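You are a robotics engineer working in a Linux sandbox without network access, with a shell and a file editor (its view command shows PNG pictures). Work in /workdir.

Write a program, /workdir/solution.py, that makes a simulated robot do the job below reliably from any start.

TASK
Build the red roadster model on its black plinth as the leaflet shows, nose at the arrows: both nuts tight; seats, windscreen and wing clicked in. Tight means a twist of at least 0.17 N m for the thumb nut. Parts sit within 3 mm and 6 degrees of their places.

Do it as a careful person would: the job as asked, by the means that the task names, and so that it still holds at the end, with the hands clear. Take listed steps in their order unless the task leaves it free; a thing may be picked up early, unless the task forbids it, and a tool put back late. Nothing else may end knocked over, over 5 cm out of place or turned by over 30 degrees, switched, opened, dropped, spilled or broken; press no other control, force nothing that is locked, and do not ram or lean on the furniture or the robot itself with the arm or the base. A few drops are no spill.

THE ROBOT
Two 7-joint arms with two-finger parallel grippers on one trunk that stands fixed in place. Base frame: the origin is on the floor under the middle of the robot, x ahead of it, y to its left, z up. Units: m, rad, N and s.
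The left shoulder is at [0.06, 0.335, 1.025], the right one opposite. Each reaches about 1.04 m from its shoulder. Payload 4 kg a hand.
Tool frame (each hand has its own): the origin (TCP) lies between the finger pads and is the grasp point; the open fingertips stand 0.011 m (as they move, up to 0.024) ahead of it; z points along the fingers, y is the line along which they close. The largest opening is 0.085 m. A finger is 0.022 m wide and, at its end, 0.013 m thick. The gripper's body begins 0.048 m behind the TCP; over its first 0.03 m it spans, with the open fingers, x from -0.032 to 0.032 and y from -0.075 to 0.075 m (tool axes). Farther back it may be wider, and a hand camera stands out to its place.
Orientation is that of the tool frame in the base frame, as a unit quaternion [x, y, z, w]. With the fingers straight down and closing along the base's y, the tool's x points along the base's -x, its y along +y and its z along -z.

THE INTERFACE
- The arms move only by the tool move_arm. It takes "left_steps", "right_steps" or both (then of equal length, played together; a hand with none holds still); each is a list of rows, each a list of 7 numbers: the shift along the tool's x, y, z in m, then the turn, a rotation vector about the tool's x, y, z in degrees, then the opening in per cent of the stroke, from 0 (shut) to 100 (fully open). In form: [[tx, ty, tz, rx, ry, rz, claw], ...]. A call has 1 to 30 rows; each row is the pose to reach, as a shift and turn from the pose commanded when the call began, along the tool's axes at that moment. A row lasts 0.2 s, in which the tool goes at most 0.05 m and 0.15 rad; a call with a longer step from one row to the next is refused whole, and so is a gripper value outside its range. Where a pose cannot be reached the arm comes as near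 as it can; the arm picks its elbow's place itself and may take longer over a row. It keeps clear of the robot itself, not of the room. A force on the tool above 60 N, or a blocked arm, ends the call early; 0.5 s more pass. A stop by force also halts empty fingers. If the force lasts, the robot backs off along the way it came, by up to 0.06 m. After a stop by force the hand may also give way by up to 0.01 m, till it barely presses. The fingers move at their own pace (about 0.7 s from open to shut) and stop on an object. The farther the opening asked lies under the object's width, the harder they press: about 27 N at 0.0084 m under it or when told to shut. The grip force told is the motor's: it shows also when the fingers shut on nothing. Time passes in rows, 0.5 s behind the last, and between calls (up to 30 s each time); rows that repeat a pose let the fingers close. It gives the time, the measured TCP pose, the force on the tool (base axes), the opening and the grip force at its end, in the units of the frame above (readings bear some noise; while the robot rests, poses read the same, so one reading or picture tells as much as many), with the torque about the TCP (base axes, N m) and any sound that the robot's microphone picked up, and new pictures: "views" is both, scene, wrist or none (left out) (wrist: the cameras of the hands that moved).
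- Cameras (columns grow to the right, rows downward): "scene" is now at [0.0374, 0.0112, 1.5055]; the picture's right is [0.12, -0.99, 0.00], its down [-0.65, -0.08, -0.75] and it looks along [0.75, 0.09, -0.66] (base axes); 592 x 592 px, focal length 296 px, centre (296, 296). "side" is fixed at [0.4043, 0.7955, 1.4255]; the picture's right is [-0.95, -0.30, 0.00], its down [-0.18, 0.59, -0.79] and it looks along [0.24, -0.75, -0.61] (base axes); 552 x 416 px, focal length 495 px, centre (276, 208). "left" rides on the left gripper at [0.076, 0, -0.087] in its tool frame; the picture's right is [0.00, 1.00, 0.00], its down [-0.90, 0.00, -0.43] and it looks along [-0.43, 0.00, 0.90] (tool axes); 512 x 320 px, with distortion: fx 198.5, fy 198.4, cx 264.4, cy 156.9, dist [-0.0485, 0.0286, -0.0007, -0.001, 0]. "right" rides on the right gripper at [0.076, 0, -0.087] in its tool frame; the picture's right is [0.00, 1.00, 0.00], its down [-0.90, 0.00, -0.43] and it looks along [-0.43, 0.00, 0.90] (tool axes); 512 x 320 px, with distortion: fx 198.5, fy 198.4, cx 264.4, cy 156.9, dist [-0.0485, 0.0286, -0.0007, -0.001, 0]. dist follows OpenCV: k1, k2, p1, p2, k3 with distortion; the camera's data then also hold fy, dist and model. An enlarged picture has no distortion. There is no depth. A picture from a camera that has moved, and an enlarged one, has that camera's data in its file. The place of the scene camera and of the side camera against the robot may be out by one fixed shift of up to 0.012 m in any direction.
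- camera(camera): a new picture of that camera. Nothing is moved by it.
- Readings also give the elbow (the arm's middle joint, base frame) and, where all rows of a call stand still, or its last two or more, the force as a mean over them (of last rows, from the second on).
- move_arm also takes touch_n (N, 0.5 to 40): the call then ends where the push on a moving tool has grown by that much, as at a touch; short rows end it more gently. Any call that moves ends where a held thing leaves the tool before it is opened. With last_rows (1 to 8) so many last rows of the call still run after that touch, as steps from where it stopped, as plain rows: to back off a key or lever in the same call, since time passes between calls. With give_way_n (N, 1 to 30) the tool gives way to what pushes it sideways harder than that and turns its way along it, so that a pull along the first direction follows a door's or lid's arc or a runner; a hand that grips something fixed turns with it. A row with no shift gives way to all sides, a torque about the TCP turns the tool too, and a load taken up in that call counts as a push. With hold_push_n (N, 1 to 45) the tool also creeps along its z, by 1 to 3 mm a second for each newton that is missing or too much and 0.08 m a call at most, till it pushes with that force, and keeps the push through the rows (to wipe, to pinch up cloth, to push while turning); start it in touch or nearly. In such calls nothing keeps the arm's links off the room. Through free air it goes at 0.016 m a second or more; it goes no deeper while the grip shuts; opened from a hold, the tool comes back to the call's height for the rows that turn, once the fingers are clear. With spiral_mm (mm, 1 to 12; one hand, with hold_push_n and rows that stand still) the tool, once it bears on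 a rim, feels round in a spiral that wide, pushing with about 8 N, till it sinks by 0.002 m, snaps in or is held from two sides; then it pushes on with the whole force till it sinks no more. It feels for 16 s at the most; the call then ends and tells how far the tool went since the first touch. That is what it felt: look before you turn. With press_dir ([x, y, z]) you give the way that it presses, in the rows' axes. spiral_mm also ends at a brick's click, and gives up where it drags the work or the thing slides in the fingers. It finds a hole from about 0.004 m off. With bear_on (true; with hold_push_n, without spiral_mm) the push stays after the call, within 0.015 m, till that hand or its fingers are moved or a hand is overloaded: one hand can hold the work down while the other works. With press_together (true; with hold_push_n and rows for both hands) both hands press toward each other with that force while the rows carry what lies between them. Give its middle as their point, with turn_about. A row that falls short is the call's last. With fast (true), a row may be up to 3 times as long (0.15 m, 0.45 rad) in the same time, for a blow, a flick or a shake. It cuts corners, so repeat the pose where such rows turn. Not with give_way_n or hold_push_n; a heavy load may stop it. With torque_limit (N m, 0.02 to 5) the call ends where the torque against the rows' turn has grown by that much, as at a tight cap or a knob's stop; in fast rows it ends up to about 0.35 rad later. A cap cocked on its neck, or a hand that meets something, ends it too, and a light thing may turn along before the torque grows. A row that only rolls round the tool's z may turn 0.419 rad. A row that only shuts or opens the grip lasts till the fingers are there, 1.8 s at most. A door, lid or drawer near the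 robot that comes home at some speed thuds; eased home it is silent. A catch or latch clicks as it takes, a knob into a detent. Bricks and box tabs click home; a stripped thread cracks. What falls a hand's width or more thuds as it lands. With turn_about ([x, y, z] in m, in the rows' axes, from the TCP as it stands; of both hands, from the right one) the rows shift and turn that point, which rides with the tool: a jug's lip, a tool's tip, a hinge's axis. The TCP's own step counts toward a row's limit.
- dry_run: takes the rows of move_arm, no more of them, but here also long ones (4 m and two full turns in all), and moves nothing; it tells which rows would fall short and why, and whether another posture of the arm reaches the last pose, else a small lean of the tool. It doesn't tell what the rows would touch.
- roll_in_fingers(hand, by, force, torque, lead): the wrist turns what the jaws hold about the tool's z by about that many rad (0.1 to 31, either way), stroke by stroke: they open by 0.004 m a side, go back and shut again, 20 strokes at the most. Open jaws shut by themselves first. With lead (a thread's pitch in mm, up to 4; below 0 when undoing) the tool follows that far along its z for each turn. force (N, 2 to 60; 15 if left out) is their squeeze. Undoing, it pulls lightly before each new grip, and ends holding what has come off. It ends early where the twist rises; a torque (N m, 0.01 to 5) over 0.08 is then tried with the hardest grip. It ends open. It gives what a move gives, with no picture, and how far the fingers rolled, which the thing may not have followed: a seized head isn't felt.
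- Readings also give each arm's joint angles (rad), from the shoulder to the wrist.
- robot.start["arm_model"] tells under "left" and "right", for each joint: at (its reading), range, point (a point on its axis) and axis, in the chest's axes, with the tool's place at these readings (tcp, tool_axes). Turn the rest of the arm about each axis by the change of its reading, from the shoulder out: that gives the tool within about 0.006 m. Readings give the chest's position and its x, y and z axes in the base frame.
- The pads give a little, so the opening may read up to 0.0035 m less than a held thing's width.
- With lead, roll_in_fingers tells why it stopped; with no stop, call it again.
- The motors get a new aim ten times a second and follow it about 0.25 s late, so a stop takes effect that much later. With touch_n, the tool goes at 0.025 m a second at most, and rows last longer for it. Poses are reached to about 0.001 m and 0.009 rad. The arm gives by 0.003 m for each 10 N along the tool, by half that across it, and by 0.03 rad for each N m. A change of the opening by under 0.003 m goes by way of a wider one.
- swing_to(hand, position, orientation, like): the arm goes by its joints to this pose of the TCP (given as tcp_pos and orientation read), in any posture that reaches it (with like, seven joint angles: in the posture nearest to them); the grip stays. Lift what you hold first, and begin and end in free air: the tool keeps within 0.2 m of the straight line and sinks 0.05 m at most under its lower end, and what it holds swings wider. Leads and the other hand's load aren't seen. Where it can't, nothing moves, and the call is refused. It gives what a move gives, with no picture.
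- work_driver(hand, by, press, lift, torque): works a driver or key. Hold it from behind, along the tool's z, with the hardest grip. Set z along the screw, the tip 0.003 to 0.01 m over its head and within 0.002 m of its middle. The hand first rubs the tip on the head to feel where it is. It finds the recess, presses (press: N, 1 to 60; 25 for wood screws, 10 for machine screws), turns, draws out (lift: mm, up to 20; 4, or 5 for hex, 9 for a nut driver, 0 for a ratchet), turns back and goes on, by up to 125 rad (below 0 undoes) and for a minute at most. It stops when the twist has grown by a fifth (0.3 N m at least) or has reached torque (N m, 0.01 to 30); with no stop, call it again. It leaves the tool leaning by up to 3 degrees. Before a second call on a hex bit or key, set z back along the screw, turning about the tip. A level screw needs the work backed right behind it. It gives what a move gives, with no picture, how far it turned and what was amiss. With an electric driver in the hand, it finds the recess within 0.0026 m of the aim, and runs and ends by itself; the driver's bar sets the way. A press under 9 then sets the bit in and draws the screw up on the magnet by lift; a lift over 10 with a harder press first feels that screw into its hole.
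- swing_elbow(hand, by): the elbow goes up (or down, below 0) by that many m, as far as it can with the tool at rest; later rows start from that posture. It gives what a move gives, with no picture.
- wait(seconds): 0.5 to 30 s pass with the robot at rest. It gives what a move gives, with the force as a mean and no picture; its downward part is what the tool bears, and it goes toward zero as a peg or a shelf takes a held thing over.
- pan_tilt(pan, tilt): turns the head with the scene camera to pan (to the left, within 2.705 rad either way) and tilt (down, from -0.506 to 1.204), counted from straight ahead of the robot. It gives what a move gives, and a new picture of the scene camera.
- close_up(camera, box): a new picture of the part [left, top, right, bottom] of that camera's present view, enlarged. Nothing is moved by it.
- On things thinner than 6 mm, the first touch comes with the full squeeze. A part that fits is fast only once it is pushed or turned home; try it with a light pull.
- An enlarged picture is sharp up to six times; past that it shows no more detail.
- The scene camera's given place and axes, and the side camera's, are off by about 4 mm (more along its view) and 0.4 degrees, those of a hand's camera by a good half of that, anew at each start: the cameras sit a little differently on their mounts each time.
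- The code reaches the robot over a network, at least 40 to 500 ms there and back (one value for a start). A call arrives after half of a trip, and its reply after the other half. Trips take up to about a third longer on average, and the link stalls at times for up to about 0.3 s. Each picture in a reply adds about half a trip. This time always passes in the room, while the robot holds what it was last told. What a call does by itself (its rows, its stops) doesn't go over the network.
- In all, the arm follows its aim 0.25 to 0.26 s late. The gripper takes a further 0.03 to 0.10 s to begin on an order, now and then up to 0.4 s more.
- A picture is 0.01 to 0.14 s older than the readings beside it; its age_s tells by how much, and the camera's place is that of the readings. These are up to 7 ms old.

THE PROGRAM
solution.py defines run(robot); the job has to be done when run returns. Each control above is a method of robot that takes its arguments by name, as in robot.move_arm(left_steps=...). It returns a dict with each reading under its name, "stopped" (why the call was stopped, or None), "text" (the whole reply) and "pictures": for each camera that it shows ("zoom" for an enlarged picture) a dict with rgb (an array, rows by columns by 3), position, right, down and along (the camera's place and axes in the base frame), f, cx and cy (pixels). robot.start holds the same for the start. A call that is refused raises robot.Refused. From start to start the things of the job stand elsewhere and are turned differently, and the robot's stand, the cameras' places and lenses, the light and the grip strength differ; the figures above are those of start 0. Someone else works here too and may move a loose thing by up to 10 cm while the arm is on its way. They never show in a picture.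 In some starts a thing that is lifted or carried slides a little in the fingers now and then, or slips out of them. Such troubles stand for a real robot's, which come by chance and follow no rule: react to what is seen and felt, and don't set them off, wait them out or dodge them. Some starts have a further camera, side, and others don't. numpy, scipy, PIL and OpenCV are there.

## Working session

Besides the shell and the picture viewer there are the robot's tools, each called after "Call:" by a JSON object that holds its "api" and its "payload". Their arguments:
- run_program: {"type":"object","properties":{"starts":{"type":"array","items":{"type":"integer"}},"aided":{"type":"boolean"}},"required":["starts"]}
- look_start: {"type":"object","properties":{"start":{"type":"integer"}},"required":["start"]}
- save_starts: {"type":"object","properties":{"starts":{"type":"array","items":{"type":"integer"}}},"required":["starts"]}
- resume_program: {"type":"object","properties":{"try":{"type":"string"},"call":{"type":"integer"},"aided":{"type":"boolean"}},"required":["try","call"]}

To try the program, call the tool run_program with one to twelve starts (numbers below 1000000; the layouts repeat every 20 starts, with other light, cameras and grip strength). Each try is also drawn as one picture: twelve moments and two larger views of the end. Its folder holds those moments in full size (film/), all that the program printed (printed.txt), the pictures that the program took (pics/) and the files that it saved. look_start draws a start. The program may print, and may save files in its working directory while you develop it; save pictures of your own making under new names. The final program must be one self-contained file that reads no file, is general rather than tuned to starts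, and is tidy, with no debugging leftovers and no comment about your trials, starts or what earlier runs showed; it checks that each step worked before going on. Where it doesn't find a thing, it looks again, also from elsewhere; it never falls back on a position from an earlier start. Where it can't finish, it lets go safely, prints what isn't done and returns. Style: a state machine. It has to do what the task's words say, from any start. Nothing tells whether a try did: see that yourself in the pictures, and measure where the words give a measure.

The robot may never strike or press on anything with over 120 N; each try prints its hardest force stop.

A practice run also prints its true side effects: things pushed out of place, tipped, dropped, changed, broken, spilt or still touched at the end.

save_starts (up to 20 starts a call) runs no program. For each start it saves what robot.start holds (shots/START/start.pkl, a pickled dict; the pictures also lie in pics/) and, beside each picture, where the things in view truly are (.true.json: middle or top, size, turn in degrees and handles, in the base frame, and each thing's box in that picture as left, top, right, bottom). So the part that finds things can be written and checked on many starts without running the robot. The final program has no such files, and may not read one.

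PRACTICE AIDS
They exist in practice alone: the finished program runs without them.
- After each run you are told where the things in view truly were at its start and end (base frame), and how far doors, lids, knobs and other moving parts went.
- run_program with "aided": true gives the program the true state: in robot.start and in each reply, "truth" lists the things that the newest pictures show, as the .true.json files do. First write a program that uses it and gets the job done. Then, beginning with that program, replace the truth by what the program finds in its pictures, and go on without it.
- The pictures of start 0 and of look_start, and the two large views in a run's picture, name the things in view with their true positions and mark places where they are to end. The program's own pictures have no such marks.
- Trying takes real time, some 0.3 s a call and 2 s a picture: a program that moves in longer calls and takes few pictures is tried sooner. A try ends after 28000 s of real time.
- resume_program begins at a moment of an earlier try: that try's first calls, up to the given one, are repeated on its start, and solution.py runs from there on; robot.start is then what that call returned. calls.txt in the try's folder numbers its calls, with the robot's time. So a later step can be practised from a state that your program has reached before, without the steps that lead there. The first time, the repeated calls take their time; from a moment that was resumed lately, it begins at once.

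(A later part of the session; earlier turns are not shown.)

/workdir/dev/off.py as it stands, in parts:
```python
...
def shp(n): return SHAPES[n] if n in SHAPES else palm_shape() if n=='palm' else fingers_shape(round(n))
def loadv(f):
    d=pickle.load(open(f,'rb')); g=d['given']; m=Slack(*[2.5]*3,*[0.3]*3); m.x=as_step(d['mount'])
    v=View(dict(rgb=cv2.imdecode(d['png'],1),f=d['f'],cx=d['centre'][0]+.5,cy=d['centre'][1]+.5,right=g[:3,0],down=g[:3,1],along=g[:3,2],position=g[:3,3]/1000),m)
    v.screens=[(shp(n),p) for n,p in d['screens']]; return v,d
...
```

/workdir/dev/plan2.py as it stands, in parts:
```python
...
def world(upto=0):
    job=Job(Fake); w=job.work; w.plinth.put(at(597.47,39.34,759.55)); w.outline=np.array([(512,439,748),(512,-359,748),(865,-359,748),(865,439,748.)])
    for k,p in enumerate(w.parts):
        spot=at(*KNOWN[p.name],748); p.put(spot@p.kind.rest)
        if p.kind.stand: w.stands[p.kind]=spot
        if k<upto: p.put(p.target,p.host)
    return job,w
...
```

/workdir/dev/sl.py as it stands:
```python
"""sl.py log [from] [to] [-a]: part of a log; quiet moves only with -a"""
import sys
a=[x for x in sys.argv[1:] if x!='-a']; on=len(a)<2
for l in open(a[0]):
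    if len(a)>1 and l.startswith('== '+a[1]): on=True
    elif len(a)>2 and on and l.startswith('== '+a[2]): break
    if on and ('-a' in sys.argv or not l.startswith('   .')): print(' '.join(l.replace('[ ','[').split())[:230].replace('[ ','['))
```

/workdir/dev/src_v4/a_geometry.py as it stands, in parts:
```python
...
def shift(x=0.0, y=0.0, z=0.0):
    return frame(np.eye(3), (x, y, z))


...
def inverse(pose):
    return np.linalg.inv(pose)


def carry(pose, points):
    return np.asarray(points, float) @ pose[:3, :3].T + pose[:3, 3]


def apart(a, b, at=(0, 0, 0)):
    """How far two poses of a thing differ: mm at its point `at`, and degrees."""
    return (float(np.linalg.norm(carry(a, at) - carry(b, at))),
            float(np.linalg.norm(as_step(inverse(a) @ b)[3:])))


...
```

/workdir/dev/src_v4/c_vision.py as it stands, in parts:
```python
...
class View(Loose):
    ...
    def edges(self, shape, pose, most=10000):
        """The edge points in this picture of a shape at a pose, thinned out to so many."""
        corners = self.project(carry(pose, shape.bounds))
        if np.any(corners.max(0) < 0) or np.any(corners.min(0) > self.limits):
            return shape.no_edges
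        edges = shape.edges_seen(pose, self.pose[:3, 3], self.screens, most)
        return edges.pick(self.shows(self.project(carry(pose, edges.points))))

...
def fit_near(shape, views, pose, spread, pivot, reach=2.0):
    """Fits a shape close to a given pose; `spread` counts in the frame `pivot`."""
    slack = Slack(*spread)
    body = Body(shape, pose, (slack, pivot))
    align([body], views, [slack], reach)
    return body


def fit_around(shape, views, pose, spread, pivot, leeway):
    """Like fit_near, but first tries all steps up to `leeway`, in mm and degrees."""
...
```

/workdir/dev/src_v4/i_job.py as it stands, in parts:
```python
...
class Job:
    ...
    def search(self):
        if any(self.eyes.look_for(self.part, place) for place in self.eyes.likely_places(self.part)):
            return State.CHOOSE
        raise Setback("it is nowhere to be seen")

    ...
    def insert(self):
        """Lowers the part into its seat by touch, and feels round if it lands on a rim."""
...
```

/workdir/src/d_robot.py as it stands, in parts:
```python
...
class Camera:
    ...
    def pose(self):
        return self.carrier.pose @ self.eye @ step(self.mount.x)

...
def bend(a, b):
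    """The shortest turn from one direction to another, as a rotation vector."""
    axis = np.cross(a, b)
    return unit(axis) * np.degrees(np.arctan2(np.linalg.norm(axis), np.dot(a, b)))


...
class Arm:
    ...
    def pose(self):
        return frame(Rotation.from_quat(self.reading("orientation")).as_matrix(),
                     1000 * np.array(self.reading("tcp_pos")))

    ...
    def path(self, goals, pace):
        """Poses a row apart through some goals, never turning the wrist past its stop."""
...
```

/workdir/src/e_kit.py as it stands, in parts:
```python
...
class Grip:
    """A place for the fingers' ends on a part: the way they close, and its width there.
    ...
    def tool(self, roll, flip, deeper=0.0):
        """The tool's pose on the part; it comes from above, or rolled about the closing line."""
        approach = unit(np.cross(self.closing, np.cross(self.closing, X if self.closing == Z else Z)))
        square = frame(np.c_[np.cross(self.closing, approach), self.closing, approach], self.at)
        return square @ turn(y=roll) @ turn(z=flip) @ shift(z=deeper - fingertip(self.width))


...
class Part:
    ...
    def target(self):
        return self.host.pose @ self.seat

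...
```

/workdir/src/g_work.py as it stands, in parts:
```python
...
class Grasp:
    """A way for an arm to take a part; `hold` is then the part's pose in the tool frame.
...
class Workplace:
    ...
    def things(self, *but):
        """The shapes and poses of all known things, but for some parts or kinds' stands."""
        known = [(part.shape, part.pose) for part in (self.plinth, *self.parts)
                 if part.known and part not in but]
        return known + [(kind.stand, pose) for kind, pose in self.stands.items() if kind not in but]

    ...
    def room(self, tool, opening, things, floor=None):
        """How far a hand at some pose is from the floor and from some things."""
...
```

```bash
cd /workdir; python3 dev/sl.py runs/017_start111/log.txt "roll hoop" | cut -c1-200 | head -70; python3 dev/sl.py runs/017_start112/log.txt "right flank" "windscreen" | cut -c1-200 | head -70
```

```text
== roll hoop -> APPROACH 3021s real
grasp left cost 0.13 (0, 23.5, -14) play 10.0 cant 0 lean [-0. -0. 0.] [0. 0. -0.]
> approach #578 0s 3021s real
#579 r [502.8 -346.7 1001.7] F [0.4 0.1 -0.4] M [-0.04, 0.0, -0.01] open 85.1 right hand out of reach, approached as far as the arm can: row 12 (row 12: joint 6, 7 at its end (1 is at the shoulder); s
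f118_roll_hoop_approach roll hoop 0.60/283 moved [-0.24 -1.59 -0.54 0.06 0.57 0.4 ]
> pick #584 0s 3041s real
#586 l touch_n=6 [723.4 289.8 795. ] F [1. 1. -0.1] M [0.05, 0.03, 0.03] open 15.2
#587 l touch_n=6 [723.3 289.6 794. ] F [-0.2 -0.1 0. ] M [0.01, 0.0, 0.02] open 15.2
#589 l touch_n=20 [723.8 289.2 820.5] F [-0.4 -0.6 0. ] M [0.01, -0.02, 0.01] open 5.0
> bring #589 1594s 3049s real
#590 r [501.5 -348.1 1001.6] F [-1.2 -0.6 -0.2] M [0.0, -0.01, -0.01] open 85.1 right hand out of reach, approached as far as the arm can: row 2 (row 2: joint 6, 7 at its end (1 is at the shoulder); s
f119_roll_hoop_bring roll hoop 0.75/363 moved [-0.74 0.8 -0.89 0.7 -0.48 0.52]
f120_roll_hoop_bring roll hoop 0.74/361 moved [-0.09 -0.34 0.34 -0.05 -0.12 -0.08]
car moved [-0.44 0.24 -0.04] vs target [0.17 -0.06 34.46 0.52 -0.83 -0.87] off 1.1 mean 0.72 low []
> insert #594 0s 3075s real
#596 l touch_n=5 [573.9 -7.9 862.3] F [-0.9 -0.1 -0.2] M [0.02, 0.02, -0.02] open 5.0 gap [0.27 0.59 15.51 -0.05 -0.03 -0.07]
#597 l touch_n=5 [573.9 -8.1 847.3] F [0.9 -0.5 0.7] M [0.0, -0.01, 0.02] open 5.0 gap [0.07 0.55 0.51 -0.05 -0.03 -0.07] stopped in row 20 (left hand): TOUCH
#598 l hold_push_n=8 [574. -8.2 847.2] F [-1.7 1.1 8.9] M [0.12, 0.06, 0.02] open 5.0 gap [-0.01 0.45 0.4 -0.05 -0.14 -0.07]
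#599 l [574. -8.2 847.2] F [-1. 0.9 4.9] M [0.08, 0.09, 0.03] open 5.0 gap [-0.01 0.45 0.4 -0.05 -0.14 -0.07]
> release #599 1623s 3093s real
f121_roll_hoop_release roll hoop 0.80/247 moved [-0.78 0.21 0.09 0.08 0.05 -0.33]
f122_roll_hoop_release roll hoop 0.80/249 moved [-0.22 -0.37 0.5 -0.13 -0.01 -0.07]
car moved [-0.25 -0.06 0.02] vs target [-0.06 0.92 0.83 -0.18 -0.19 0.16] off 0.9 mean 0.70 low ['left flank 0.50/236']
#603 l touch_n=8 [573.8 -8.1 880.4] F [0.1 -0.6 0.1] M [0.02, 0.0, -0.01] open 10.8
> check #605 1637s 3128s real
f123_roll_hoop_check roll hoop 0.83/283 moved [4.16 2.58 -3.74 -0.25 -0.39 0.05]
f124_roll_hoop_check roll hoop 0.85/279 moved [-0.56 -0.64 0.76 -0.13 0.06 -0.08]
car moved [-0.28 -0.26 0.13] vs target [3.51 3.08 -2.26 -0.5 -0.58 0.2 ] off 5.3 mean 0.73 low []
roll hoop: it isn't in its seat
> recover #607 0s 3143s real
== roll hoop -> APPROACH 3145s real
grasp right cost 1.04 (0, 17, -5.5) play 10.0 cant 0 lean [1. -10. 0.] [-0. -10. 0.]
> approach #607 0s 3145s real
#609 r [583.1 -163.7 903.8] F [0.2 1. 0.5] M [-0.01, 0.02, -0.02] open 85.1 right hand out of reach, approached as far as the arm can: row 10 (row 10: joint 7 at its end (1 is at the shoulder); short 
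f125_roll_hoop_approach roll hoop 0.76/251 moved [-1.16 -1.75 -0.99 0.11 3.17 0.08]
> pick #613 0s 3163s real
#615 r touch_n=6 [574.6 -6.4 855.5] F [-0.2 0.4 -1. ] M [-0.02, -0.02, -0.01] open 15.3
#617 r touch_n=20 [575.1 -4.5 881.1] F [-0.1 -0.4 -0.1] M [0.0, -0.04, 0.0] open 5.1 gap [4.1 1.44 23.1 -0.38 3. 0.2 ]
> bring #617 1671s 3170s real
f126_roll_hoop_bring roll hoop 0.71/298 moved [2.08 1.38 -3.63 -0.45 -0.23 -0.4 ]
f127_roll_hoop_bring roll hoop 0.70/302 moved [0.44 -0.01 -0. -0.14 0. 0.13]
car moved [0.7 0.27 -0.08] vs target [-2.74 -0.22 40.87 0.14 0.47 0.58] off 3.3 mean 0.74 low []
> insert #621 0s 3187s real
#623 r touch_n=5 [575.7 -7.2 868.1] F [-1. 0.1 -1.3] M [-0.02, 0.03, -0.01] open 5.1 gap [0.53 -0.27 13.52 0.26 -0.04 0.05]
#624 r touch_n=5 [574.6 -7.6 855.4] F [0.3 0.2 0.6] M [-0.03, -0.01, -0.03] open 5.1 gap [0.14 0.62 1.05 -0.31 0.08 0.15] stopped in row 19 (right hand): TOUCH
#625 r touch_n=5 [575. -7.6 855.4] F [0.3 -0.8 1. ] M [-0.01, -0.03, 0.0] open 5.1 gap [0.1 0.26 1. -0.2 0.07 0.04] stopped in row 5 (right hand): TOUCH
#626 r hold_push_n=8 [574.9 -7.6 855.3] F [-2.4 -1.8 9.3] M [-0.04, 0.04, 0.01] open 5.1 gap [0.14 0.29 0.99 -0.43 0.09 0.15]
#627 r [575. -7.5 855.3] F [-1.1 -0.3 4.7] M [-0.03, -0.04, 0.01] open 5.1 gap [0.24 0.19 0.99 -0.43 0.09 0.15]
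> release #627 1698s 3209s real
f128_roll_hoop_release roll hoop 0.75/201 moved [-0.22 0.41 1.63 -0.23 0.53 0.36]
f129_roll_hoop_release roll hoop 0.75/198 moved [0.3 -0.17 0.08 0.96 -0.01 0.25]
car moved [0.09 -0.29 0.05] vs target [0.19 -0.22 -0.19 0.08 0.25 -0.07] off 0.3 mean 0.76 low []
#631 r touch_n=8 [568. -7.4 887.1] F [0.6 0.5 -0.4] M [-0.02, 0.02, 0.04] open 10.8
> check #633 1712s 3232s real
f130_roll_hoop_check roll hoop 0.76/260 moved [-0.19 -0.32 0.44 0.33 -0.41 0.92]
f131_roll_hoop_check roll hoop 0.76/258 moved [0.26 0.09 -0.18 -0.06 -0.03 0.05]
car moved [0.02 0.01 0.13] vs target [-0.04 -0.57 0.15 0.32 -0.23 0.91] off 0.7 mean 0.76 low []
== roll hoop -> CHOOSE 3240s real
== roll hoop -> INSPECT 3240s real
> inspect #635 0s 3240s real
#636 r [482.8 -348.6 1004. ] F [-1. -0.3 0. ] M [0.03, -0.04, -0.01] open 85.0 right hand out of reach, approached as far as the arm can: row 13 (row 13: joint 6, 7 at its end (1 is at the shoulder); 
f132_roll_hoop_inspect plinth 0.83/666 moved [-0.06 0.76 -0.02 -0.01 0.01 0.07]
whole car ['plinth 0.83/666', 'floor pan 0.32/6', 'front wheel set 0.61/69', 'rear wheel set 0.62/70', 'dashboard 0.83/211', 'centre console 0.80/271', 'left seat 0.84/304', 'right seat 0.86/318', 'bo
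#650 r [461. -359.2 1011. ] F [-0.2 -0.7 0.7] M [0.0, 0.01, 0.0] open 85.0 right hand out of reach, approached as far as the arm can: row 14 (row 14: joint 6, 7 at its end (1 is at the shoulder); shor
The roadster is built.
== right flank -> APPROACH 2504s real
grasp right cost 3.89 (-4, -51.5, 17) play 10.0 cant -13 lean [5. -17. 0.] [5. -4. 0.]
> approach #452 0s 2504s real
f095_right_flank_approach right flank 0.69/424 moved [-0.27 0.18 0.58 0.57 -0.19 -0.27]
f096_right_flank_approach right flank 0.33/344 moved [3.1 0.76 -0.03 0.11 -0.38 -0.63]
> pick #456 0s 2512s real
#458 r touch_n=6 [840.2 -134.1 789.8] F [-0.2 0.1 0.7] M [-0.01, 0.01, -0.02] open 28.2
#459 r [840.9 -134.2 794.2] F [-1.1 -0.1 3.9] M [-0.03, 0.04, 0.02] open 13.5
#460 r touch_n=20 [839.4 -133. 815. ] F [-0.7 -0.3 -1.8] M [0.04, 0.01, -0.03] open 13.5
> bring #460 1340s 2521s real
f097_right_flank_bring right flank 0.70/704 moved [0.76 0.07 0.3 1.08 -0.7 0.93]
f098_right_flank_bring right flank 0.71/709 moved [-0.37 0.04 -0.32 0.01 0. 0.01]
car moved [0.85 -0.32 0.11] vs target [2.69 -1.79 67.03 1.28 0.56 -1.04] off 5.9 mean 0.78 low []
> insert #470 0s 2567s real
#471 r [650.3 36. 880.3] F [-0.5 -0.3 -2.6] M [-0.03, 0.03, -0.01] open 13.5
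#472 r touch_n=5 [648.4 34.6 825. ] F [0.2 0.5 -1.4] M [0.06, -0.01, -0.01] open 13.5 gap [0.36 -0.94 11.58 -0.22 0.1 -0.12]
#473 r touch_n=5 [648.4 34.5 813. ] F [-1.1 -0.7 3.1] M [0.06, 0.13, 0.01] open 13.5 gap [0.3 -0.82 -0.27 -0.06 -0.06 -0.02]
#474 r hold_push_n=8 [648.5 34.6 812.9] F [-1.9 -1.7 5.3] M [-0.01, 0.18, 0.05] open 13.5 gap [0.4 -0.92 -0.37 -0.06 -0.06 -0.02]
#475 r [648.3 34.6 813. ] F [-0.1 -0.1 4.1] M [-0.01, 0.08, -0.02] open 13.5 gap [0.48 -0.85 -0.4 -0.21 -0.06 -0.11]
> release #475 1377s 2587s real
f099_right_flank_release right flank 0.67/391 moved [0.07 0.35 -0.36 -1.24 0.56 -0.41]
f100_right_flank_release right flank 0.67/384 moved [-0.1 0.18 -0.08 0.04 0.21 -0.15]
car moved [0.3 -0.04 0.12] vs target [0.18 -1.43 -1.03 -1.43 -0.45 0.12] off 2.4 mean 0.73 low ['rear deck 0.42/184', 'rear nut 0.40/187']
#483 r touch_n=8 [644.8 30.7 844.8] F [0.7 0.2 -0.7] M [0.0, -0.01, 0.02] open 19.0
> check #485 1394s 2644s real
f101_right_flank_check right flank 0.73/563 moved [-0.44 -0.31 -0.02 -1.85 0.11 -0.08]
f102_right_flank_check right flank 0.73/515 moved [-0.12 0.01 -0.26 0.09 0.14 -0.07]
car moved [-0.07 0.03 0.03] vs target [-0.24 -2.77 -2.75 -3.18 -0.14 -0.08] off 2.9 mean 0.78 low []
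right flank: it isn't in its seat
> recover #489 0s 2680s real
== right flank -> APPROACH 2687s real
grasp left cost 0.47 (-4, -51.5, 17) play 10.0 cant 0 lean [0. -7. 0.] [-0. -4. 0.]
> approach #489 0s 2687s real
f103_right_flank_approach right flank 0.78/287 moved [0.5 0.12 0.15 -0.69 -0.11 0.29]
f104_right_flank_approach right flank 0.36/233 moved [-5.83 7.18 -0.01 -0.1 0.08 -1.26]
> pick #495 0s 2709s real
#497 l touch_n=6 [647.6 36.8 811.5] F [0. -0.1 0.1] M [-0.02, -0.03, 0.0] open 22.3
#498 l [647.3 36.9 812.9] F [-0.9 0.7 3.5] M [-0.04, 0.16, 0.09] open 13.1
#499 l touch_n=20 [646.9 37. 836.4] F [-0.2 0. -2.5] M [0.03, -0.05, 0.08] open 13.1 gap [-0.23 -1.76 21.33 -3.93 -0.2 0.32]
> bring #499 1429s 2718s real
f105_right_flank_bring right flank 0.67/714 moved [-0.39 0.81 2.17 -1.68 -0.4 0.87]
f106_right_flank_bring right flank 0.72/704 moved [-0.33 -0.2 0.76 -0.16 0.1 -0.1 ]
car moved [-0.63 0.21 -0.09] vs target [2.94 -1.9 67.78 1.42 -0.42 -0.76] off 5.1 mean 0.80 low []
> insert #509 0s 2770s real
#511 l touch_n=5 [648.4 37.1 825. ] F [0.4 0. -0.5] M [0.01, 0.0, -0.04] open 12.9 gap [0.53 -0.36 11.99 0.12 0.1 0.27]
#512 l touch_n=5 [648.5 36.3 812.7] F [-1.4 0.7 3.5] M [0.04, 0.05, 0.01] open 12.9 gap [-0.09 -0.51 -0.29 0.12 -0.07 0.2 ]
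#513 l hold_push_n=8 [648.5 36.3 812.7] F [-2.8 1.3 6.5] M [0.11, 0.05, -0.04] open 12.9 gap [-0.2 -0.51 -0.31 0.12 0.09 0.19]
#514 l [648.5 36.3 812.7] F [0.3 1.6 4.1] M [0.03, 0.02, -0.01] open 12.9 gap [-0.14 -0.57 -0.37 0.04 0.01 0.19]
> release #514 1464s 2791s real
f107_right_flank_release right flank 0.68/378 moved [-0.39 -0.36 0.1 1.1 -0.46 0.17]
f108_right_flank_release right flank 0.73/409 moved [-0.78 0.6 1.88 0.34 -0.26 0.07]
car moved [-0.12 -0.02 -0.01] vs target [-0.15 -0.77 0.61 -0.73 -0.64 0.12] off 2.0 mean 0.75 low ['front wheel set 0.53/52', 'bonnet 0.55/131', 'front nut 0.24/150']
#522 l touch_n=8 [644.5 36.7 844.9] F [0.3 0.6 0.4] M [0.01, 0.03, 0.0] open 17.9
> check #524 1481s 2849s real
f109_right_flank_check right flank 0.70/586 moved [1.02 -0.97 -2.3 -1.27 0.56 -0.09]
f110_right_flank_check right flank 0.71/600 moved [-0.93 0.81 1.79 0.57 0.15 -0.01]
car moved [0.02 0.02 -0.05] vs target [-0.29 -1.55 -0.92 -1.48 0.1 0.02] off 1.6 mean 0.77 low ['front wheel set 0.53/51']
== right flank -> CHOOSE 2876s real
```

```bash
cd /workdir; cat > /tmp/t9.py <<'EOF'
import sys; sys.path.insert(0,'/workdir/dev')
from plan2 import *
job,w=world(13); p=w.parts[13]; wing=w.parts[14]; arm=w.arms[1]
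for pivot in (12,5,2):
 for z in (11,12,13,14,15,17):
  for cant in (10,12):
    grip=Grip((2.5-0.75*z,0,z),(0.8,0,0.6),2,(0,),5.5,pivot)
    g=Grasp(arm,grip,inverse(grip.tool(0,0)),cant=cant); t=p.pose@g.entry
    def r(th): return min(w.room(t@shift(z=-b),g.opening,th)-b/15 for b in (0,4,8,14,22,32))
    ts=p.target@inverse(g.hold)
    print(pivot,z,cant,'wing %.1f'%r([(wing.shape,wing.pose)]),'self %.1f'%r([(p.shape,p.pose)]),'stand %.1f'%r([(p.kind.stand,w.stands[p.kind])]),'seat %.1f'%min(w.room(ts@shift(z=-b),8,w.things(p))-b/15 for b in (0,4,8,14,22,32)))
EOF
python3 /tmp/t9.py
```

```text
12 11 10 wing -0.5 self 0.9 stand 3.9 seat 3.9
12 11 12 wing 0.6 self 0.6 stand 3.9 seat 3.9
12 12 10 wing -0.2 self 1.0 stand 3.9 seat 3.9
12 12 12 wing -0.0 self 1.1 stand 3.9 seat 3.9
12 13 10 wing -0.8 self 1.8 stand 3.9 seat 3.9
12 13 12 wing -0.2 self 1.6 stand 3.9 seat 3.9
12 14 10 wing -1.0 self 1.9 stand 3.9 seat 3.9
12 14 12 wing 0.3 self 1.8 stand 3.9 seat 3.9
12 15 10 wing -0.5 self 2.3 stand 3.9 seat 3.9
12 15 12 wing -0.3 self 2.1 stand 3.9 seat 3.9
12 17 10 wing -1.1 self 2.4 stand 3.9 seat 3.9
12 17 12 wing -0.0 self 2.3 stand 3.9 seat 3.9
5 11 10 wing 0.5 self 0.2 stand 3.9 seat 3.9
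5 11 12 wing 1.8 self -0.2 stand 3.9 seat 3.9
5 12 10 wing 0.7 self 0.4 stand 3.9 seat 3.9
5 12 12 wing 1.2 self 0.0 stand 3.9 seat 3.9
5 13 10 wing 0.2 self 0.7 stand 3.9 seat 3.9
5 13 12 wing 0.9 self 0.3 stand 3.9 seat 3.9
5 14 10 wing -0.0 self 0.9 stand 3.9 seat 3.9
5 14 12 wing 1.4 self 0.5 stand 3.9 seat 3.9
5 15 10 wing 0.5 self 1.1 stand 3.9 seat 3.9
5 15 12 wing 0.9 self 0.8 stand 3.9 seat 3.9
5 17 10 wing -0.1 self 1.5 stand 3.9 seat 3.9
5 17 12 wing 1.0 self 1.2 stand 3.9 seat 3.9
2 11 10 wing 0.9 self -0.3 stand 3.9 seat 3.9
2 11 12 wing 2.3 self -0.9 stand 3.9 seat 3.9
2 12 10 wing 1.1 self -0.1 stand 3.9 seat 3.9
2 12 12 wing 1.7 self -0.6 stand 3.9 seat 3.9
2 13 10 wing 0.6 self 0.1 stand 3.9 seat 3.9
2 13 12 wing 1.4 self -0.3 stand 3.9 seat 3.9
2 14 10 wing 0.4 self 0.4 stand 3.9 seat 3.9
2 14 12 wing 1.8 self -0.1 stand 3.9 seat 3.9
2 15 10 wing 0.8 self 0.6 stand 3.9 seat 3.9
2 15 12 wing 1.4 self 0.2 stand 3.9 seat 3.9
2 17 10 wing 0.3 self 1.2 stand 3.9 seat 3.9
2 17 12 wing 1.4 self 0.7 stand 3.9 seat 3.9
```

```bash
cd /workdir; cat dev/off.py; ls runs/017_start111 | grep -E "check" | head -50
```

```text
"""offline helpers: the program's namespace, and views dumped by log.py"""
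import sys,pickle,glob,numpy as np,cv2
sys.path.insert(0,'/workdir/dev'); import build
exec(compile(build.source(),'sol','exec'),globals())
np.set_printoptions(precision=2,suppress=True,linewidth=200)
PL,PARTS=roadster(); SHAPES={p.kind.name:p.shape for p in (PL,*PARTS)}; SHAPES.update({p.kind.name+' stand':p.kind.stand for p in PARTS if p.kind.stand})
KINDS={p.kind.name:p.kind for p in (PL,*PARTS)}
def shp(n): return SHAPES[n] if n in SHAPES else palm_shape() if n=='palm' else fingers_shape(round(n))
def loadv(f):
    d=pickle.load(open(f,'rb')); g=d['given']; m=Slack(*[2.5]*3,*[0.3]*3); m.x=as_step(d['mount'])
    v=View(dict(rgb=cv2.imdecode(d['png'],1),f=d['f'],cx=d['centre'][0]+.5,cy=d['centre'][1]+.5,right=g[:3,0],down=g[:3,1],along=g[:3,2],position=g[:3,3]/1000),m)
    v.screens=[(shp(n),p) for n,p in d['screens']]; return v,d
def overlay(view, items, name):
    im = np.ascontiguousarray(np.clip(view.rgb, 0, 255).astype(np.uint8))
    for k, (shape, pose) in enumerate(items):
        e = view.edges(shape, pose)
        if not len(e.index): continue
        for p, r in zip(view.project(carry(pose, e.points)), e.rim):
            cv2.circle(im, tuple(int(round(a * 16)) for a in p), 8, ((0, 255, 0) if r else (0, 200, 255)) if k == 0 else (255, 0, 255), -1, cv2.LINE_AA, 4)
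    cv2.imwrite(name, im[..., ::-1])
f009_floor_pan_check_0.jpg
f009_floor_pan_check_0.pkl
f009_floor_pan_check_1.jpg
f009_floor_pan_check_1.pkl
f010_floor_pan_check_0.jpg
f010_floor_pan_check_1.jpg
f016_front_wheel_set_check_0.jpg
f016_front_wheel_set_check_0.pkl
f016_front_wheel_set_check_1.jpg
f016_front_wheel_set_check_1.pkl
f017_front_wheel_set_check_0.jpg
f017_front_wheel_set_check_1.jpg
f023_rear_wheel_set_check_0.jpg
f023_rear_wheel_set_check_0.pkl
f023_rear_wheel_set_check_1.jpg
f023_rear_wheel_set_check_1.pkl
f024_rear_wheel_set_check_0.jpg
f024_rear_wheel_set_check_1.jpg
f031_dashboard_check_0.jpg
f031_dashboard_check_0.pkl
f031_dashboard_check_1.jpg
f031_dashboard_check_1.pkl
f032_dashboard_check_0.jpg
f032_dashboard_check_1.jpg
f039_centre_console_check_0.jpg
f039_centre_console_check_0.pkl
f039_centre_console_check_1.jpg
f039_centre_console_check_1.pkl
f040_centre_console_check_0.jpg
f040_centre_console_check_1.jpg
f045_left_seat_check_0.jpg
f045_left_seat_check_0.pkl
f045_left_seat_check_1.jpg
f045_left_seat_check_1.pkl
f046_left_seat_check_0.jpg
f046_left_seat_check_1.jpg
f051_right_seat_check_0.jpg
f051_right_seat_check_0.pkl
f051_right_seat_check_1.jpg
f051_right_seat_check_1.pkl
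f052_right_seat_check_0.jpg
f052_right_seat_check_1.jpg
f059_bonnet_check_0.jpg
f059_bonnet_check_0.pkl
f059_bonnet_check_1.jpg
f059_bonnet_check_1.pkl
f060_bonnet_check_0.jpg
f060_bonnet_check_1.jpg
f067_rear_deck_check_0.jpg
f067_rear_deck_check_0.pkl
```

```bash
cd /workdir; cat > /tmp/t10.py <<'EOF'
import sys; sys.path.insert(0,'/workdir/dev')
from off import *
import re
for f in sorted(glob.glob('runs/017_start1*/f*roll_hoop_check_0.pkl'))+sorted(glob.glob('runs/017_start11[12]/f*_check_0.pkl')):
    vs=[loadv(f),loadv(f.replace('_0.pkl','_1.pkl'))]; d=vs[0][1]; views=[v for v,_ in vs]
    if 'spread' not in d: continue
    sh=shp(d['shape']); prior=d['prior']; piv=prior@shift(*sh.centre)
    near=fit_near(sh,views,prior,(2,2,3,2,2,2),piv)
    far=fit_around(sh,views,prior,(2,2,3,2,2,2),piv,(3,3,8,0,0,0))
    out=[]
    for dz in (-4,-7):
        pr=near.pose@shift(z=dz); n2=fit_near(sh,views,pr,(2,2,3,2,2,2),pr@shift(*sh.centre)); out.append('%.2f(%.1f)'%(n2.worth,apart(n2.pose,near.pose,sh.centre)[0]))
    c=carry(prior,sh.centre); ang=np.linalg.norm(bend(views[0].pose[:3,3]-c,views[1].pose[:3,3]-c))
    print(f[13:-6],'angle %.0f'%ang,'near %.2f far %.2f apart %.1f'%(near.worth,far.worth,apart(near.pose,far.pose,sh.centre)[0]),out,[len(v.edges(sh,prior).index) for v in views])
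EOF
python3 /tmp/t10.py
```

```text
t108/f122_roll_hoop_check angle 54 near 0.80 far 0.80 apart 0.0 ['0.65(3.5)', '0.66(6.0)'] [113, 158]
t109/f122_roll_hoop_check angle 50 near 0.76 far 0.76 apart 0.0 ['0.61(3.4)', '0.64(6.0)'] [121, 154]
t110/f119_roll_hoop_check angle 52 near 0.81 far 0.81 apart 0.0 ['0.65(3.3)', '0.64(5.8)'] [113, 154]
t111/f123_roll_hoop_check angle 51 near 0.77 far 0.80 apart 6.1 ['0.60(3.7)', '0.62(5.8)'] [113, 158]
t111/f130_roll_hoop_check angle 53 near 0.73 far 0.73 apart 0.0 ['0.64(4.3)', '0.62(4.5)'] [160, 96]
t112/f136_roll_hoop_check angle 50 near 0.74 far 0.74 apart 0.0 ['0.66(4.0)', '0.60(5.7)'] [158, 118]
t113/f119_roll_hoop_check angle 50 near 0.79 far 0.79 apart 0.0 ['0.63(3.4)', '0.65(6.1)'] [123, 156]
t114/f127_roll_hoop_check angle 50 near 0.73 far 0.73 apart 0.0 ['0.60(3.6)', '0.60(6.3)'] [123, 152]
t115/f123_roll_hoop_check angle 50 near 0.79 far 0.79 apart 0.0 ['0.61(3.2)', '0.64(5.9)'] [118, 157]
t117/f128_roll_hoop_check angle 55 near 0.82 far 0.82 apart 0.0 ['0.70(2.1)', '0.69(5.6)'] [113, 163]
t118/f123_roll_hoop_check angle 53 near 0.77 far 0.77 apart 0.0 ['0.66(2.7)', '0.65(5.7)'] [114, 162]
t119/f123_roll_hoop_check angle 55 near 0.76 far 0.76 apart 0.0 ['0.66(3.8)', '0.61(6.4)'] [120, 164]
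t111/f009_floor_pan_check angle 52 near 0.73 far 0.73 apart 0.0 ['0.73(0.0)', '0.46(2.2)'] [750, 1297]
t111/f016_front_wheel_set_check angle 48 near 0.78 far 0.78 apart 0.0 ['0.60(0.3)', '0.31(4.9)'] [381, 345]
t111/f023_rear_wheel_set_check angle 51 near 0.76 far 0.76 apart 0.0 ['0.76(0.0)', '0.35(4.8)'] [400, 335]
t111/f031_dashboard_check angle 71 near 0.85 far 0.85 apart 0.0 ['0.60(3.4)', '0.47(6.6)'] [310, 270]
t111/f039_centre_console_check angle 45 near 0.76 far 0.76 apart 0.0 ['0.69(0.5)', '0.56(8.9)'] [146, 130]
t111/f045_left_seat_check angle 42 near 0.82 far 0.82 apart 0.0 ['0.82(0.0)', '0.46(9.9)'] [305, 264]
t111/f051_right_seat_check angle 42 near 0.84 far 0.84 apart 0.0 ['0.83(0.0)', '0.48(8.1)'] [203, 264]
t111/f059_bonnet_check angle 31 near 0.73 far 0.73 apart 0.0 ['0.66(0.8)', '0.30(4.8)'] [305, 321]
t111/f067_rear_deck_check angle 35 near 0.69 far 0.69 apart 0.0 ['0.60(1.6)', '0.30(2.4)'] [380, 478]
t111/f074_front_nut_check angle 40 near 0.73 far 0.73 apart 0.0 ['0.39(6.4)', '0.38(4.9)'] [184, 175]
t111/f076_front_nut_check angle 33 near 0.66 far 0.66 apart 0.0 ['0.38(8.9)', '0.39(5.2)'] [184, 178]
t111/f083_rear_nut_check angle 40 near 0.76 far 0.76 apart 0.0 ['0.41(7.0)', '0.41(4.7)'] [184, 175]
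t111/f085_rear_nut_check angle 50 near 0.71 far 0.71 apart 0.0 ['0.48(4.0)', '0.26(6.6)'] [184, 175]
t111/f093_left_flank_check angle 39 near 0.69 far 0.69 apart 0.0 ['0.51(4.6)', '0.51(4.6)'] [297, 350]
t111/f101_right_flank_check angle 39 near 0.73 far 0.73 apart 0.0 ['0.70(0.4)', '0.54(4.7)'] [340, 284]
t111/f111_windscreen_check angle 70 near 0.75 far 0.75 apart 0.0 ['0.63(2.4)', '0.48(4.5)'] [328, 373]
t111/f116_wing_check angle 65 near 0.87 far 0.87 apart 0.0 ['0.57(2.3)', '0.47(6.9)'] [311, 224]
t111/f123_roll_hoop_check angle 51 near 0.77 far 0.80 apart 6.1 ['0.60(3.7)', '0.62(5.8)'] [113, 158]
t111/f130_roll_hoop_check angle 53 near 0.73 far 0.73 apart 0.0 ['0.64(4.3)', '0.62(4.5)'] [160, 96]
t112/f009_floor_pan_check angle 53 near 0.65 far 0.65 apart 0.0 ['0.65(0.0)', '0.36(3.8)'] [744, 1291]
t112/f016_front_wheel_set_check angle 50 near 0.72 far 0.72 apart 0.0 ['0.42(1.9)', '0.30(5.5)'] [381, 342]
t112/f023_rear_wheel_set_check angle 52 near 0.71 far 0.71 apart 0.0 ['0.48(1.3)', '0.35(4.6)'] [406, 335]
t112/f031_dashboard_check angle 72 near 0.81 far 0.81 apart 0.0 ['0.60(3.3)', '0.50(6.7)'] [287, 270]
t112/f039_centre_console_check angle 46 near 0.75 far 0.75 apart 0.0 ['0.74(0.2)', '0.56(8.5)'] [130, 130]
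t112/f045_left_seat_check angle 43 near 0.72 far 0.72 apart 0.0 ['0.54(1.8)', '0.46(8.9)'] [274, 256]
t112/f051_right_seat_check angle 44 near 0.87 far 0.87 apart 0.0 ['0.87(0.0)', '0.49(8.1)'] [203, 250]
t112/f059_bonnet_check angle 32 near 0.68 far 0.68 apart 0.0 ['0.64(0.7)', '0.29(4.2)'] [311, 317]
t112/f067_rear_deck_check angle 35 near 0.67 far 0.67 apart 0.0 ['0.62(0.2)', '0.26(4.6)'] [381, 478]
t112/f074_front_nut_check angle 40 near 0.67 far 0.67 apart 0.0 ['0.37(6.4)', '0.40(5.2)'] [184, 175]
t112/f076_front_nut_check angle 35 near 0.69 far 0.69 apart 0.0 ['0.51(1.7)', '0.38(5.3)'] [184, 175]
t112/f083_rear_nut_check angle 41 near 0.72 far 0.72 apart 0.0 ['0.39(6.0)', '0.41(4.7)'] [184, 175]
t112/f085_rear_nut_check angle 52 near 0.41 far 0.63 apart 4.9 ['0.63(4.8)', '0.63(4.8)'] [184, 175]
t112/f093_left_flank_check angle 40 near 0.72 far 0.72 apart 0.0 ['0.53(4.3)', '0.58(3.5)'] [293, 360]
t112/f101_right_flank_check angle 39 near 0.72 far 0.72 apart 0.0 ['0.62(1.2)', '0.56(4.6)'] [310, 284]
t112/f109_right_flank_check angle 30 near 0.69 far 0.69 apart 0.0 ['0.59(3.3)', '0.60(3.8)'] [285, 332]
t112/f120_windscreen_check angle 82 near 0.76 far 0.76 apart 0.0 ['0.66(2.0)', '0.46(6.6)'] [321, 378]
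t112/f125_wing_check angle 65 near 0.83 far 0.83 apart 0.0 ['0.51(2.5)', '0.47(6.1)'] [311, 224]
t112/f136_roll_hoop_check angle 50 near 0.74 far 0.74 apart 0.0 ['0.66(4.0)', '0.60(5.7)'] [158, 118]
```

```bash
cd /workdir; python3 - <<'EOF'
import glob,re
for f in sorted(glob.glob('runs/017_*/log.txt')):
    if '116' in f: continue
    tag=''
    for l in open(f):
        m=re.match(r'\s+(f\d+_\S+)',l)
        if m: tag=m.group(1)
        m=re.search(r'vs target (\[.*?\]) off ([\d.]+)',l)
        if m and ('release' in tag or 'check' in tag) and float(m.group(2))>1.7: print(f[9:17],tag,m.group(1),m.group(2))
EOF
grep -h "joint\|out of reach" runs/017_start111/log.txt | cut -c1-420 | head -5; grep -c "out of reach" runs/01[67]_*/log.txt; head -30 runs/017_start111/calls.txt | cut -c1-200
```

```text
start108 f078_front_nut_check [-0.14 -0.16  6.38 -0.03  0.95  0.18] 6.4
start108 f087_rear_nut_check [-0.47 -0.21  6.25 -0.44  1.2   0.57] 6.3
start108 f121_roll_hoop_release [ 0.3   1.53  1.01 -3.02 -0.23 -0.48] 1.8
start109 f078_front_nut_check [-0.14 -0.22  6.34  0.3   1.1  -0.21] 6.3
start109 f087_rear_nut_check [-0.59 -0.18  6.11 -0.09  1.6  -0.06] 6.1
start109 f095_left_flank_release [ 0.67  0.98 -0.32  1.29  0.27  0.23] 2.0
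start109 f097_left_flank_check [ 0.93  1.83 -1.68  2.66  0.22 -0.05] 2.2
start109 f103_right_flank_release [ 0.05 -0.88 -0.58 -0.6  -0.7   0.39] 2.2
start109 f105_right_flank_check [-0.17 -2.81 -2.68 -3.35 -0.37  0.21] 2.5
start110 f075_front_nut_check [ 0.08  0.07  6.31  0.32  1.02 -0.65] 6.3
start110 f084_rear_nut_check [-0.15 -0.12  6.34 -0.41  1.4   0.07] 6.3
start110 f092_left_flank_release [0.12 1.45 0.03 1.04 0.34 0.45] 2.0
start110 f094_left_flank_check [ 0.38  2.02 -0.76  1.86  0.11  0.07] 2.2
start110 f100_right_flank_release [ 0.56 -0.97 -0.14 -0.59 -0.77  0.67] 2.6
start110 f102_right_flank_check [ 0.29 -2.54 -2.12 -3.02 -0.29  0.08] 2.6
start110 f120_roll_hoop_check [-0.62 -0.42  0.63 -0.63  2.05 -0.16] 1.9
start111 f075_front_nut_check [ 0.1  -0.12  6.41  0.09  0.95  0.38] 6.4
start111 f084_rear_nut_check [-0.05 -0.22  6.47 -0.53  1.4   0.29] 6.5
start111 f092_left_flank_release [ 0.1   1.63 -0.7   1.59  0.24  0.37] 2.3
start111 f094_left_flank_check [ 0.19  2.19 -1.61  2.6   0.15 -0.05] 2.2
start111 f100_right_flank_release [ 0.33 -0.7  -0.27 -0.94 -0.86  0.47] 3.0
start111 f102_right_flank_check [ 0.12 -1.41 -1.41 -1.66 -0.45 -0.13] 1.8
start111 f124_roll_hoop_check [ 3.51  3.08 -2.26 -0.5  -0.58  0.2 ] 5.3
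start112 f075_front_nut_check [-0.18 -0.02  6.31  0.22  1.34 -0.51] 6.3
start112 f084_rear_nut_check [-0.58 -0.13  6.15 -0.1   1.63 -0.69] 6.2
start112 f092_left_flank_release [ 0.62  1.49 -0.39  1.21  0.27  0.45] 2.1
start112 f094_left_flank_check [ 0.81  1.95 -1.05  1.9   0.07  0.11] 2.1
start112 f100_right_flank_release [ 0.18 -1.43 -1.03 -1.43 -0.45  0.12] 2.4
start112 f102_right_flank_check [-0.24 -2.77 -2.75 -3.18 -0.14 -0.08] 2.9
start112 f108_right_flank_release [-0.15 -0.77  0.61 -0.73 -0.64  0.12] 2.0
start113 f075_front_nut_check [-0.12  0.07  6.3   0.35  1.02 -0.15] 6.3
start113 f084_rear_nut_check [-0.41 -0.03  6.18 -0.32  1.41  0.03] 6.2
start113 f102_right_flank_check [ 0.11 -0.31 -1.29 -0.83 -0.69  0.22] 2.4
start114 f083_front_nut_check [-0.18 -0.02  6.36  0.38  1.15  0.07] 6.4
start114 f092_rear_nut_check [-0.64 -0.3   6.12 -0.01  1.45  0.41] 6.2
start114 f100_left_flank_release [ 0.47  1.45 -0.27  0.96  0.45  0.43] 2.0
start114 f102_left_flank_check [ 0.68  2.4  -1.81  2.51  0.24 -0.07] 2.6
start114 f108_right_flank_release [-0.04 -1.49 -0.57 -1.05 -0.34  0.39] 1.9
start114 f110_right_flank_check [-0.34 -2.83 -2.57 -3.38 -0.1   0.  ] 2.8
start115 f079_front_nut_check [-0.15 -0.01  6.36  0.15  0.94 -0.25] 6.4
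start115 f088_rear_nut_check [-0.39 -0.13  6.25 -0.4   1.15 -0.07] 6.3
start115 f098_left_flank_check [ 0.36  1.74 -0.58  1.42  0.14  0.01] 1.8
start115 f104_right_flank_release [ 0.21 -0.73 -0.49 -0.86 -0.49  0.22] 2.0
start117 f079_front_nut_check [-0.26 -0.07  6.17 -0.01  0.88 -0.18] 6.2
start117 f088_rear_nut_check [-0.57 -0.05  5.99 -0.33  0.9  -0.5 ] 6.0
start118 f079_front_nut_check [ 0.25  0.14  6.12  0.19  0.84 -0.11] 6.1
start118 f088_rear_nut_check [ 0.09 -0.15  6.27 -0.38  0.91  0.52] 6.3
start118 f106_right_flank_check [-0.33 -2.29 -2.12 -2.7  -0.25  0.27] 2.5
start119 f075_front_nut_check [-0.16 -0.19  6.46  0.25  1.12  0.15] 6.5
start119 f084_rear_nut_check [-0.42 -0.33  6.39 -0.43  1.36  0.33] 6.4
start119 f102_right_flank_check [-0.37 -1.76 -1.95 -2.59 -0.51  0.22] 2.1
    #551 r  [ 640.6 -265.4  897.5] F [ 0.6  0.8 -0.3] M [0.0, -0.03, -0.01] open 85.0  right hand out of reach, approached as far as the arm can: row 9 (row 9: joint 7 at its end (1 is at the shoulder); short by 0.003 m and 0.017 rad)
    #579 r  [ 502.8 -346.7 1001.7] F [ 0.4  0.1 -0.4] M [-0.04, 0.0, -0.01] open 85.1  right hand out of reach, approached as far as the arm can: row 12 (row 12: joint 6, 7 at its end (1 is at the shoulder); short by 0.035 m and 0.122 rad)
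    #590 r  [ 501.5 -348.1 1001.6] F [-1.2 -0.6 -0.2] M [0.0, -0.01, -0.01] open 85.1  right hand out of reach, approached as far as the arm can: row 2 (row 2: joint 6, 7 at its end (1 is at the shoulder); short by 0.015 m and 0.052 rad)
    #609 r  [ 583.1 -163.7  903.8] F [0.2 1.  0.5] M [-0.01, 0.02, -0.02] open 85.1  right hand out of reach, approached as far as the arm can: row 10 (row 10: joint 7 at its end (1 is at the shoulder); short by 0.012 m and 0.105 rad)
    #636 r  [ 482.8 -348.6 1004. ] F [-1.  -0.3  0. ] M [0.03, -0.04, -0.01] open 85.0  right hand out of reach, approached as far as the arm can: row 13 (row 13: joint 6, 7 at its end (1 is at the shoulder); short by 0.021 m and 0.07 rad)
runs/016_start100/log.txt:0
runs/016_start101/log.txt:0
runs/016_start102/log.txt:0
runs/016_start103/log.txt:0
runs/016_start104/log.txt:0
runs/016_start105/log.txt:0
runs/016_start106/log.txt:0
runs/016_start107/log.txt:0
runs/017_start108/log.txt:0
runs/017_start109/log.txt:0
runs/017_start110/log.txt:0
runs/017_start111/log.txt:6
runs/017_start112/log.txt:0
runs/017_start113/log.txt:0
runs/017_start114/log.txt:0
runs/017_start115/log.txt:0
runs/017_start116/log.txt:0
runs/017_start117/log.txt:0
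runs/017_start118/log.txt:0
runs/017_start119/log.txt:0
1 4.7 s move_arm
2 8.7 s move_arm
3 9.9 s pan_tilt
4 10.3 s close_up
5 10.6 s close_up
6 15.6 s move_arm
7 15.8 s close_up
8 16.1 s close_up
9 16.4 s close_up
10 16.7 s close_up
11 23.4 s move_arm
12 23.6 s close_up
13 23.9 s close_up
14 24.2 s close_up
15 24.4 s close_up
16 30.2 s move_arm
17 30.4 s close_up
18 30.8 s close_up
19 31.1 s close_up
20 31.4 s close_up
21 36.2 s move_arm
22 36.5 s close_up
23 36.9 s close_up
24 43.4 s move_arm
25 47.8 s move_arm
26 48.0 s close_up
27 48.3 s close_up
28 48.6 s close_up
29 49.0 s close_up
30 54.7 s move_arm
```

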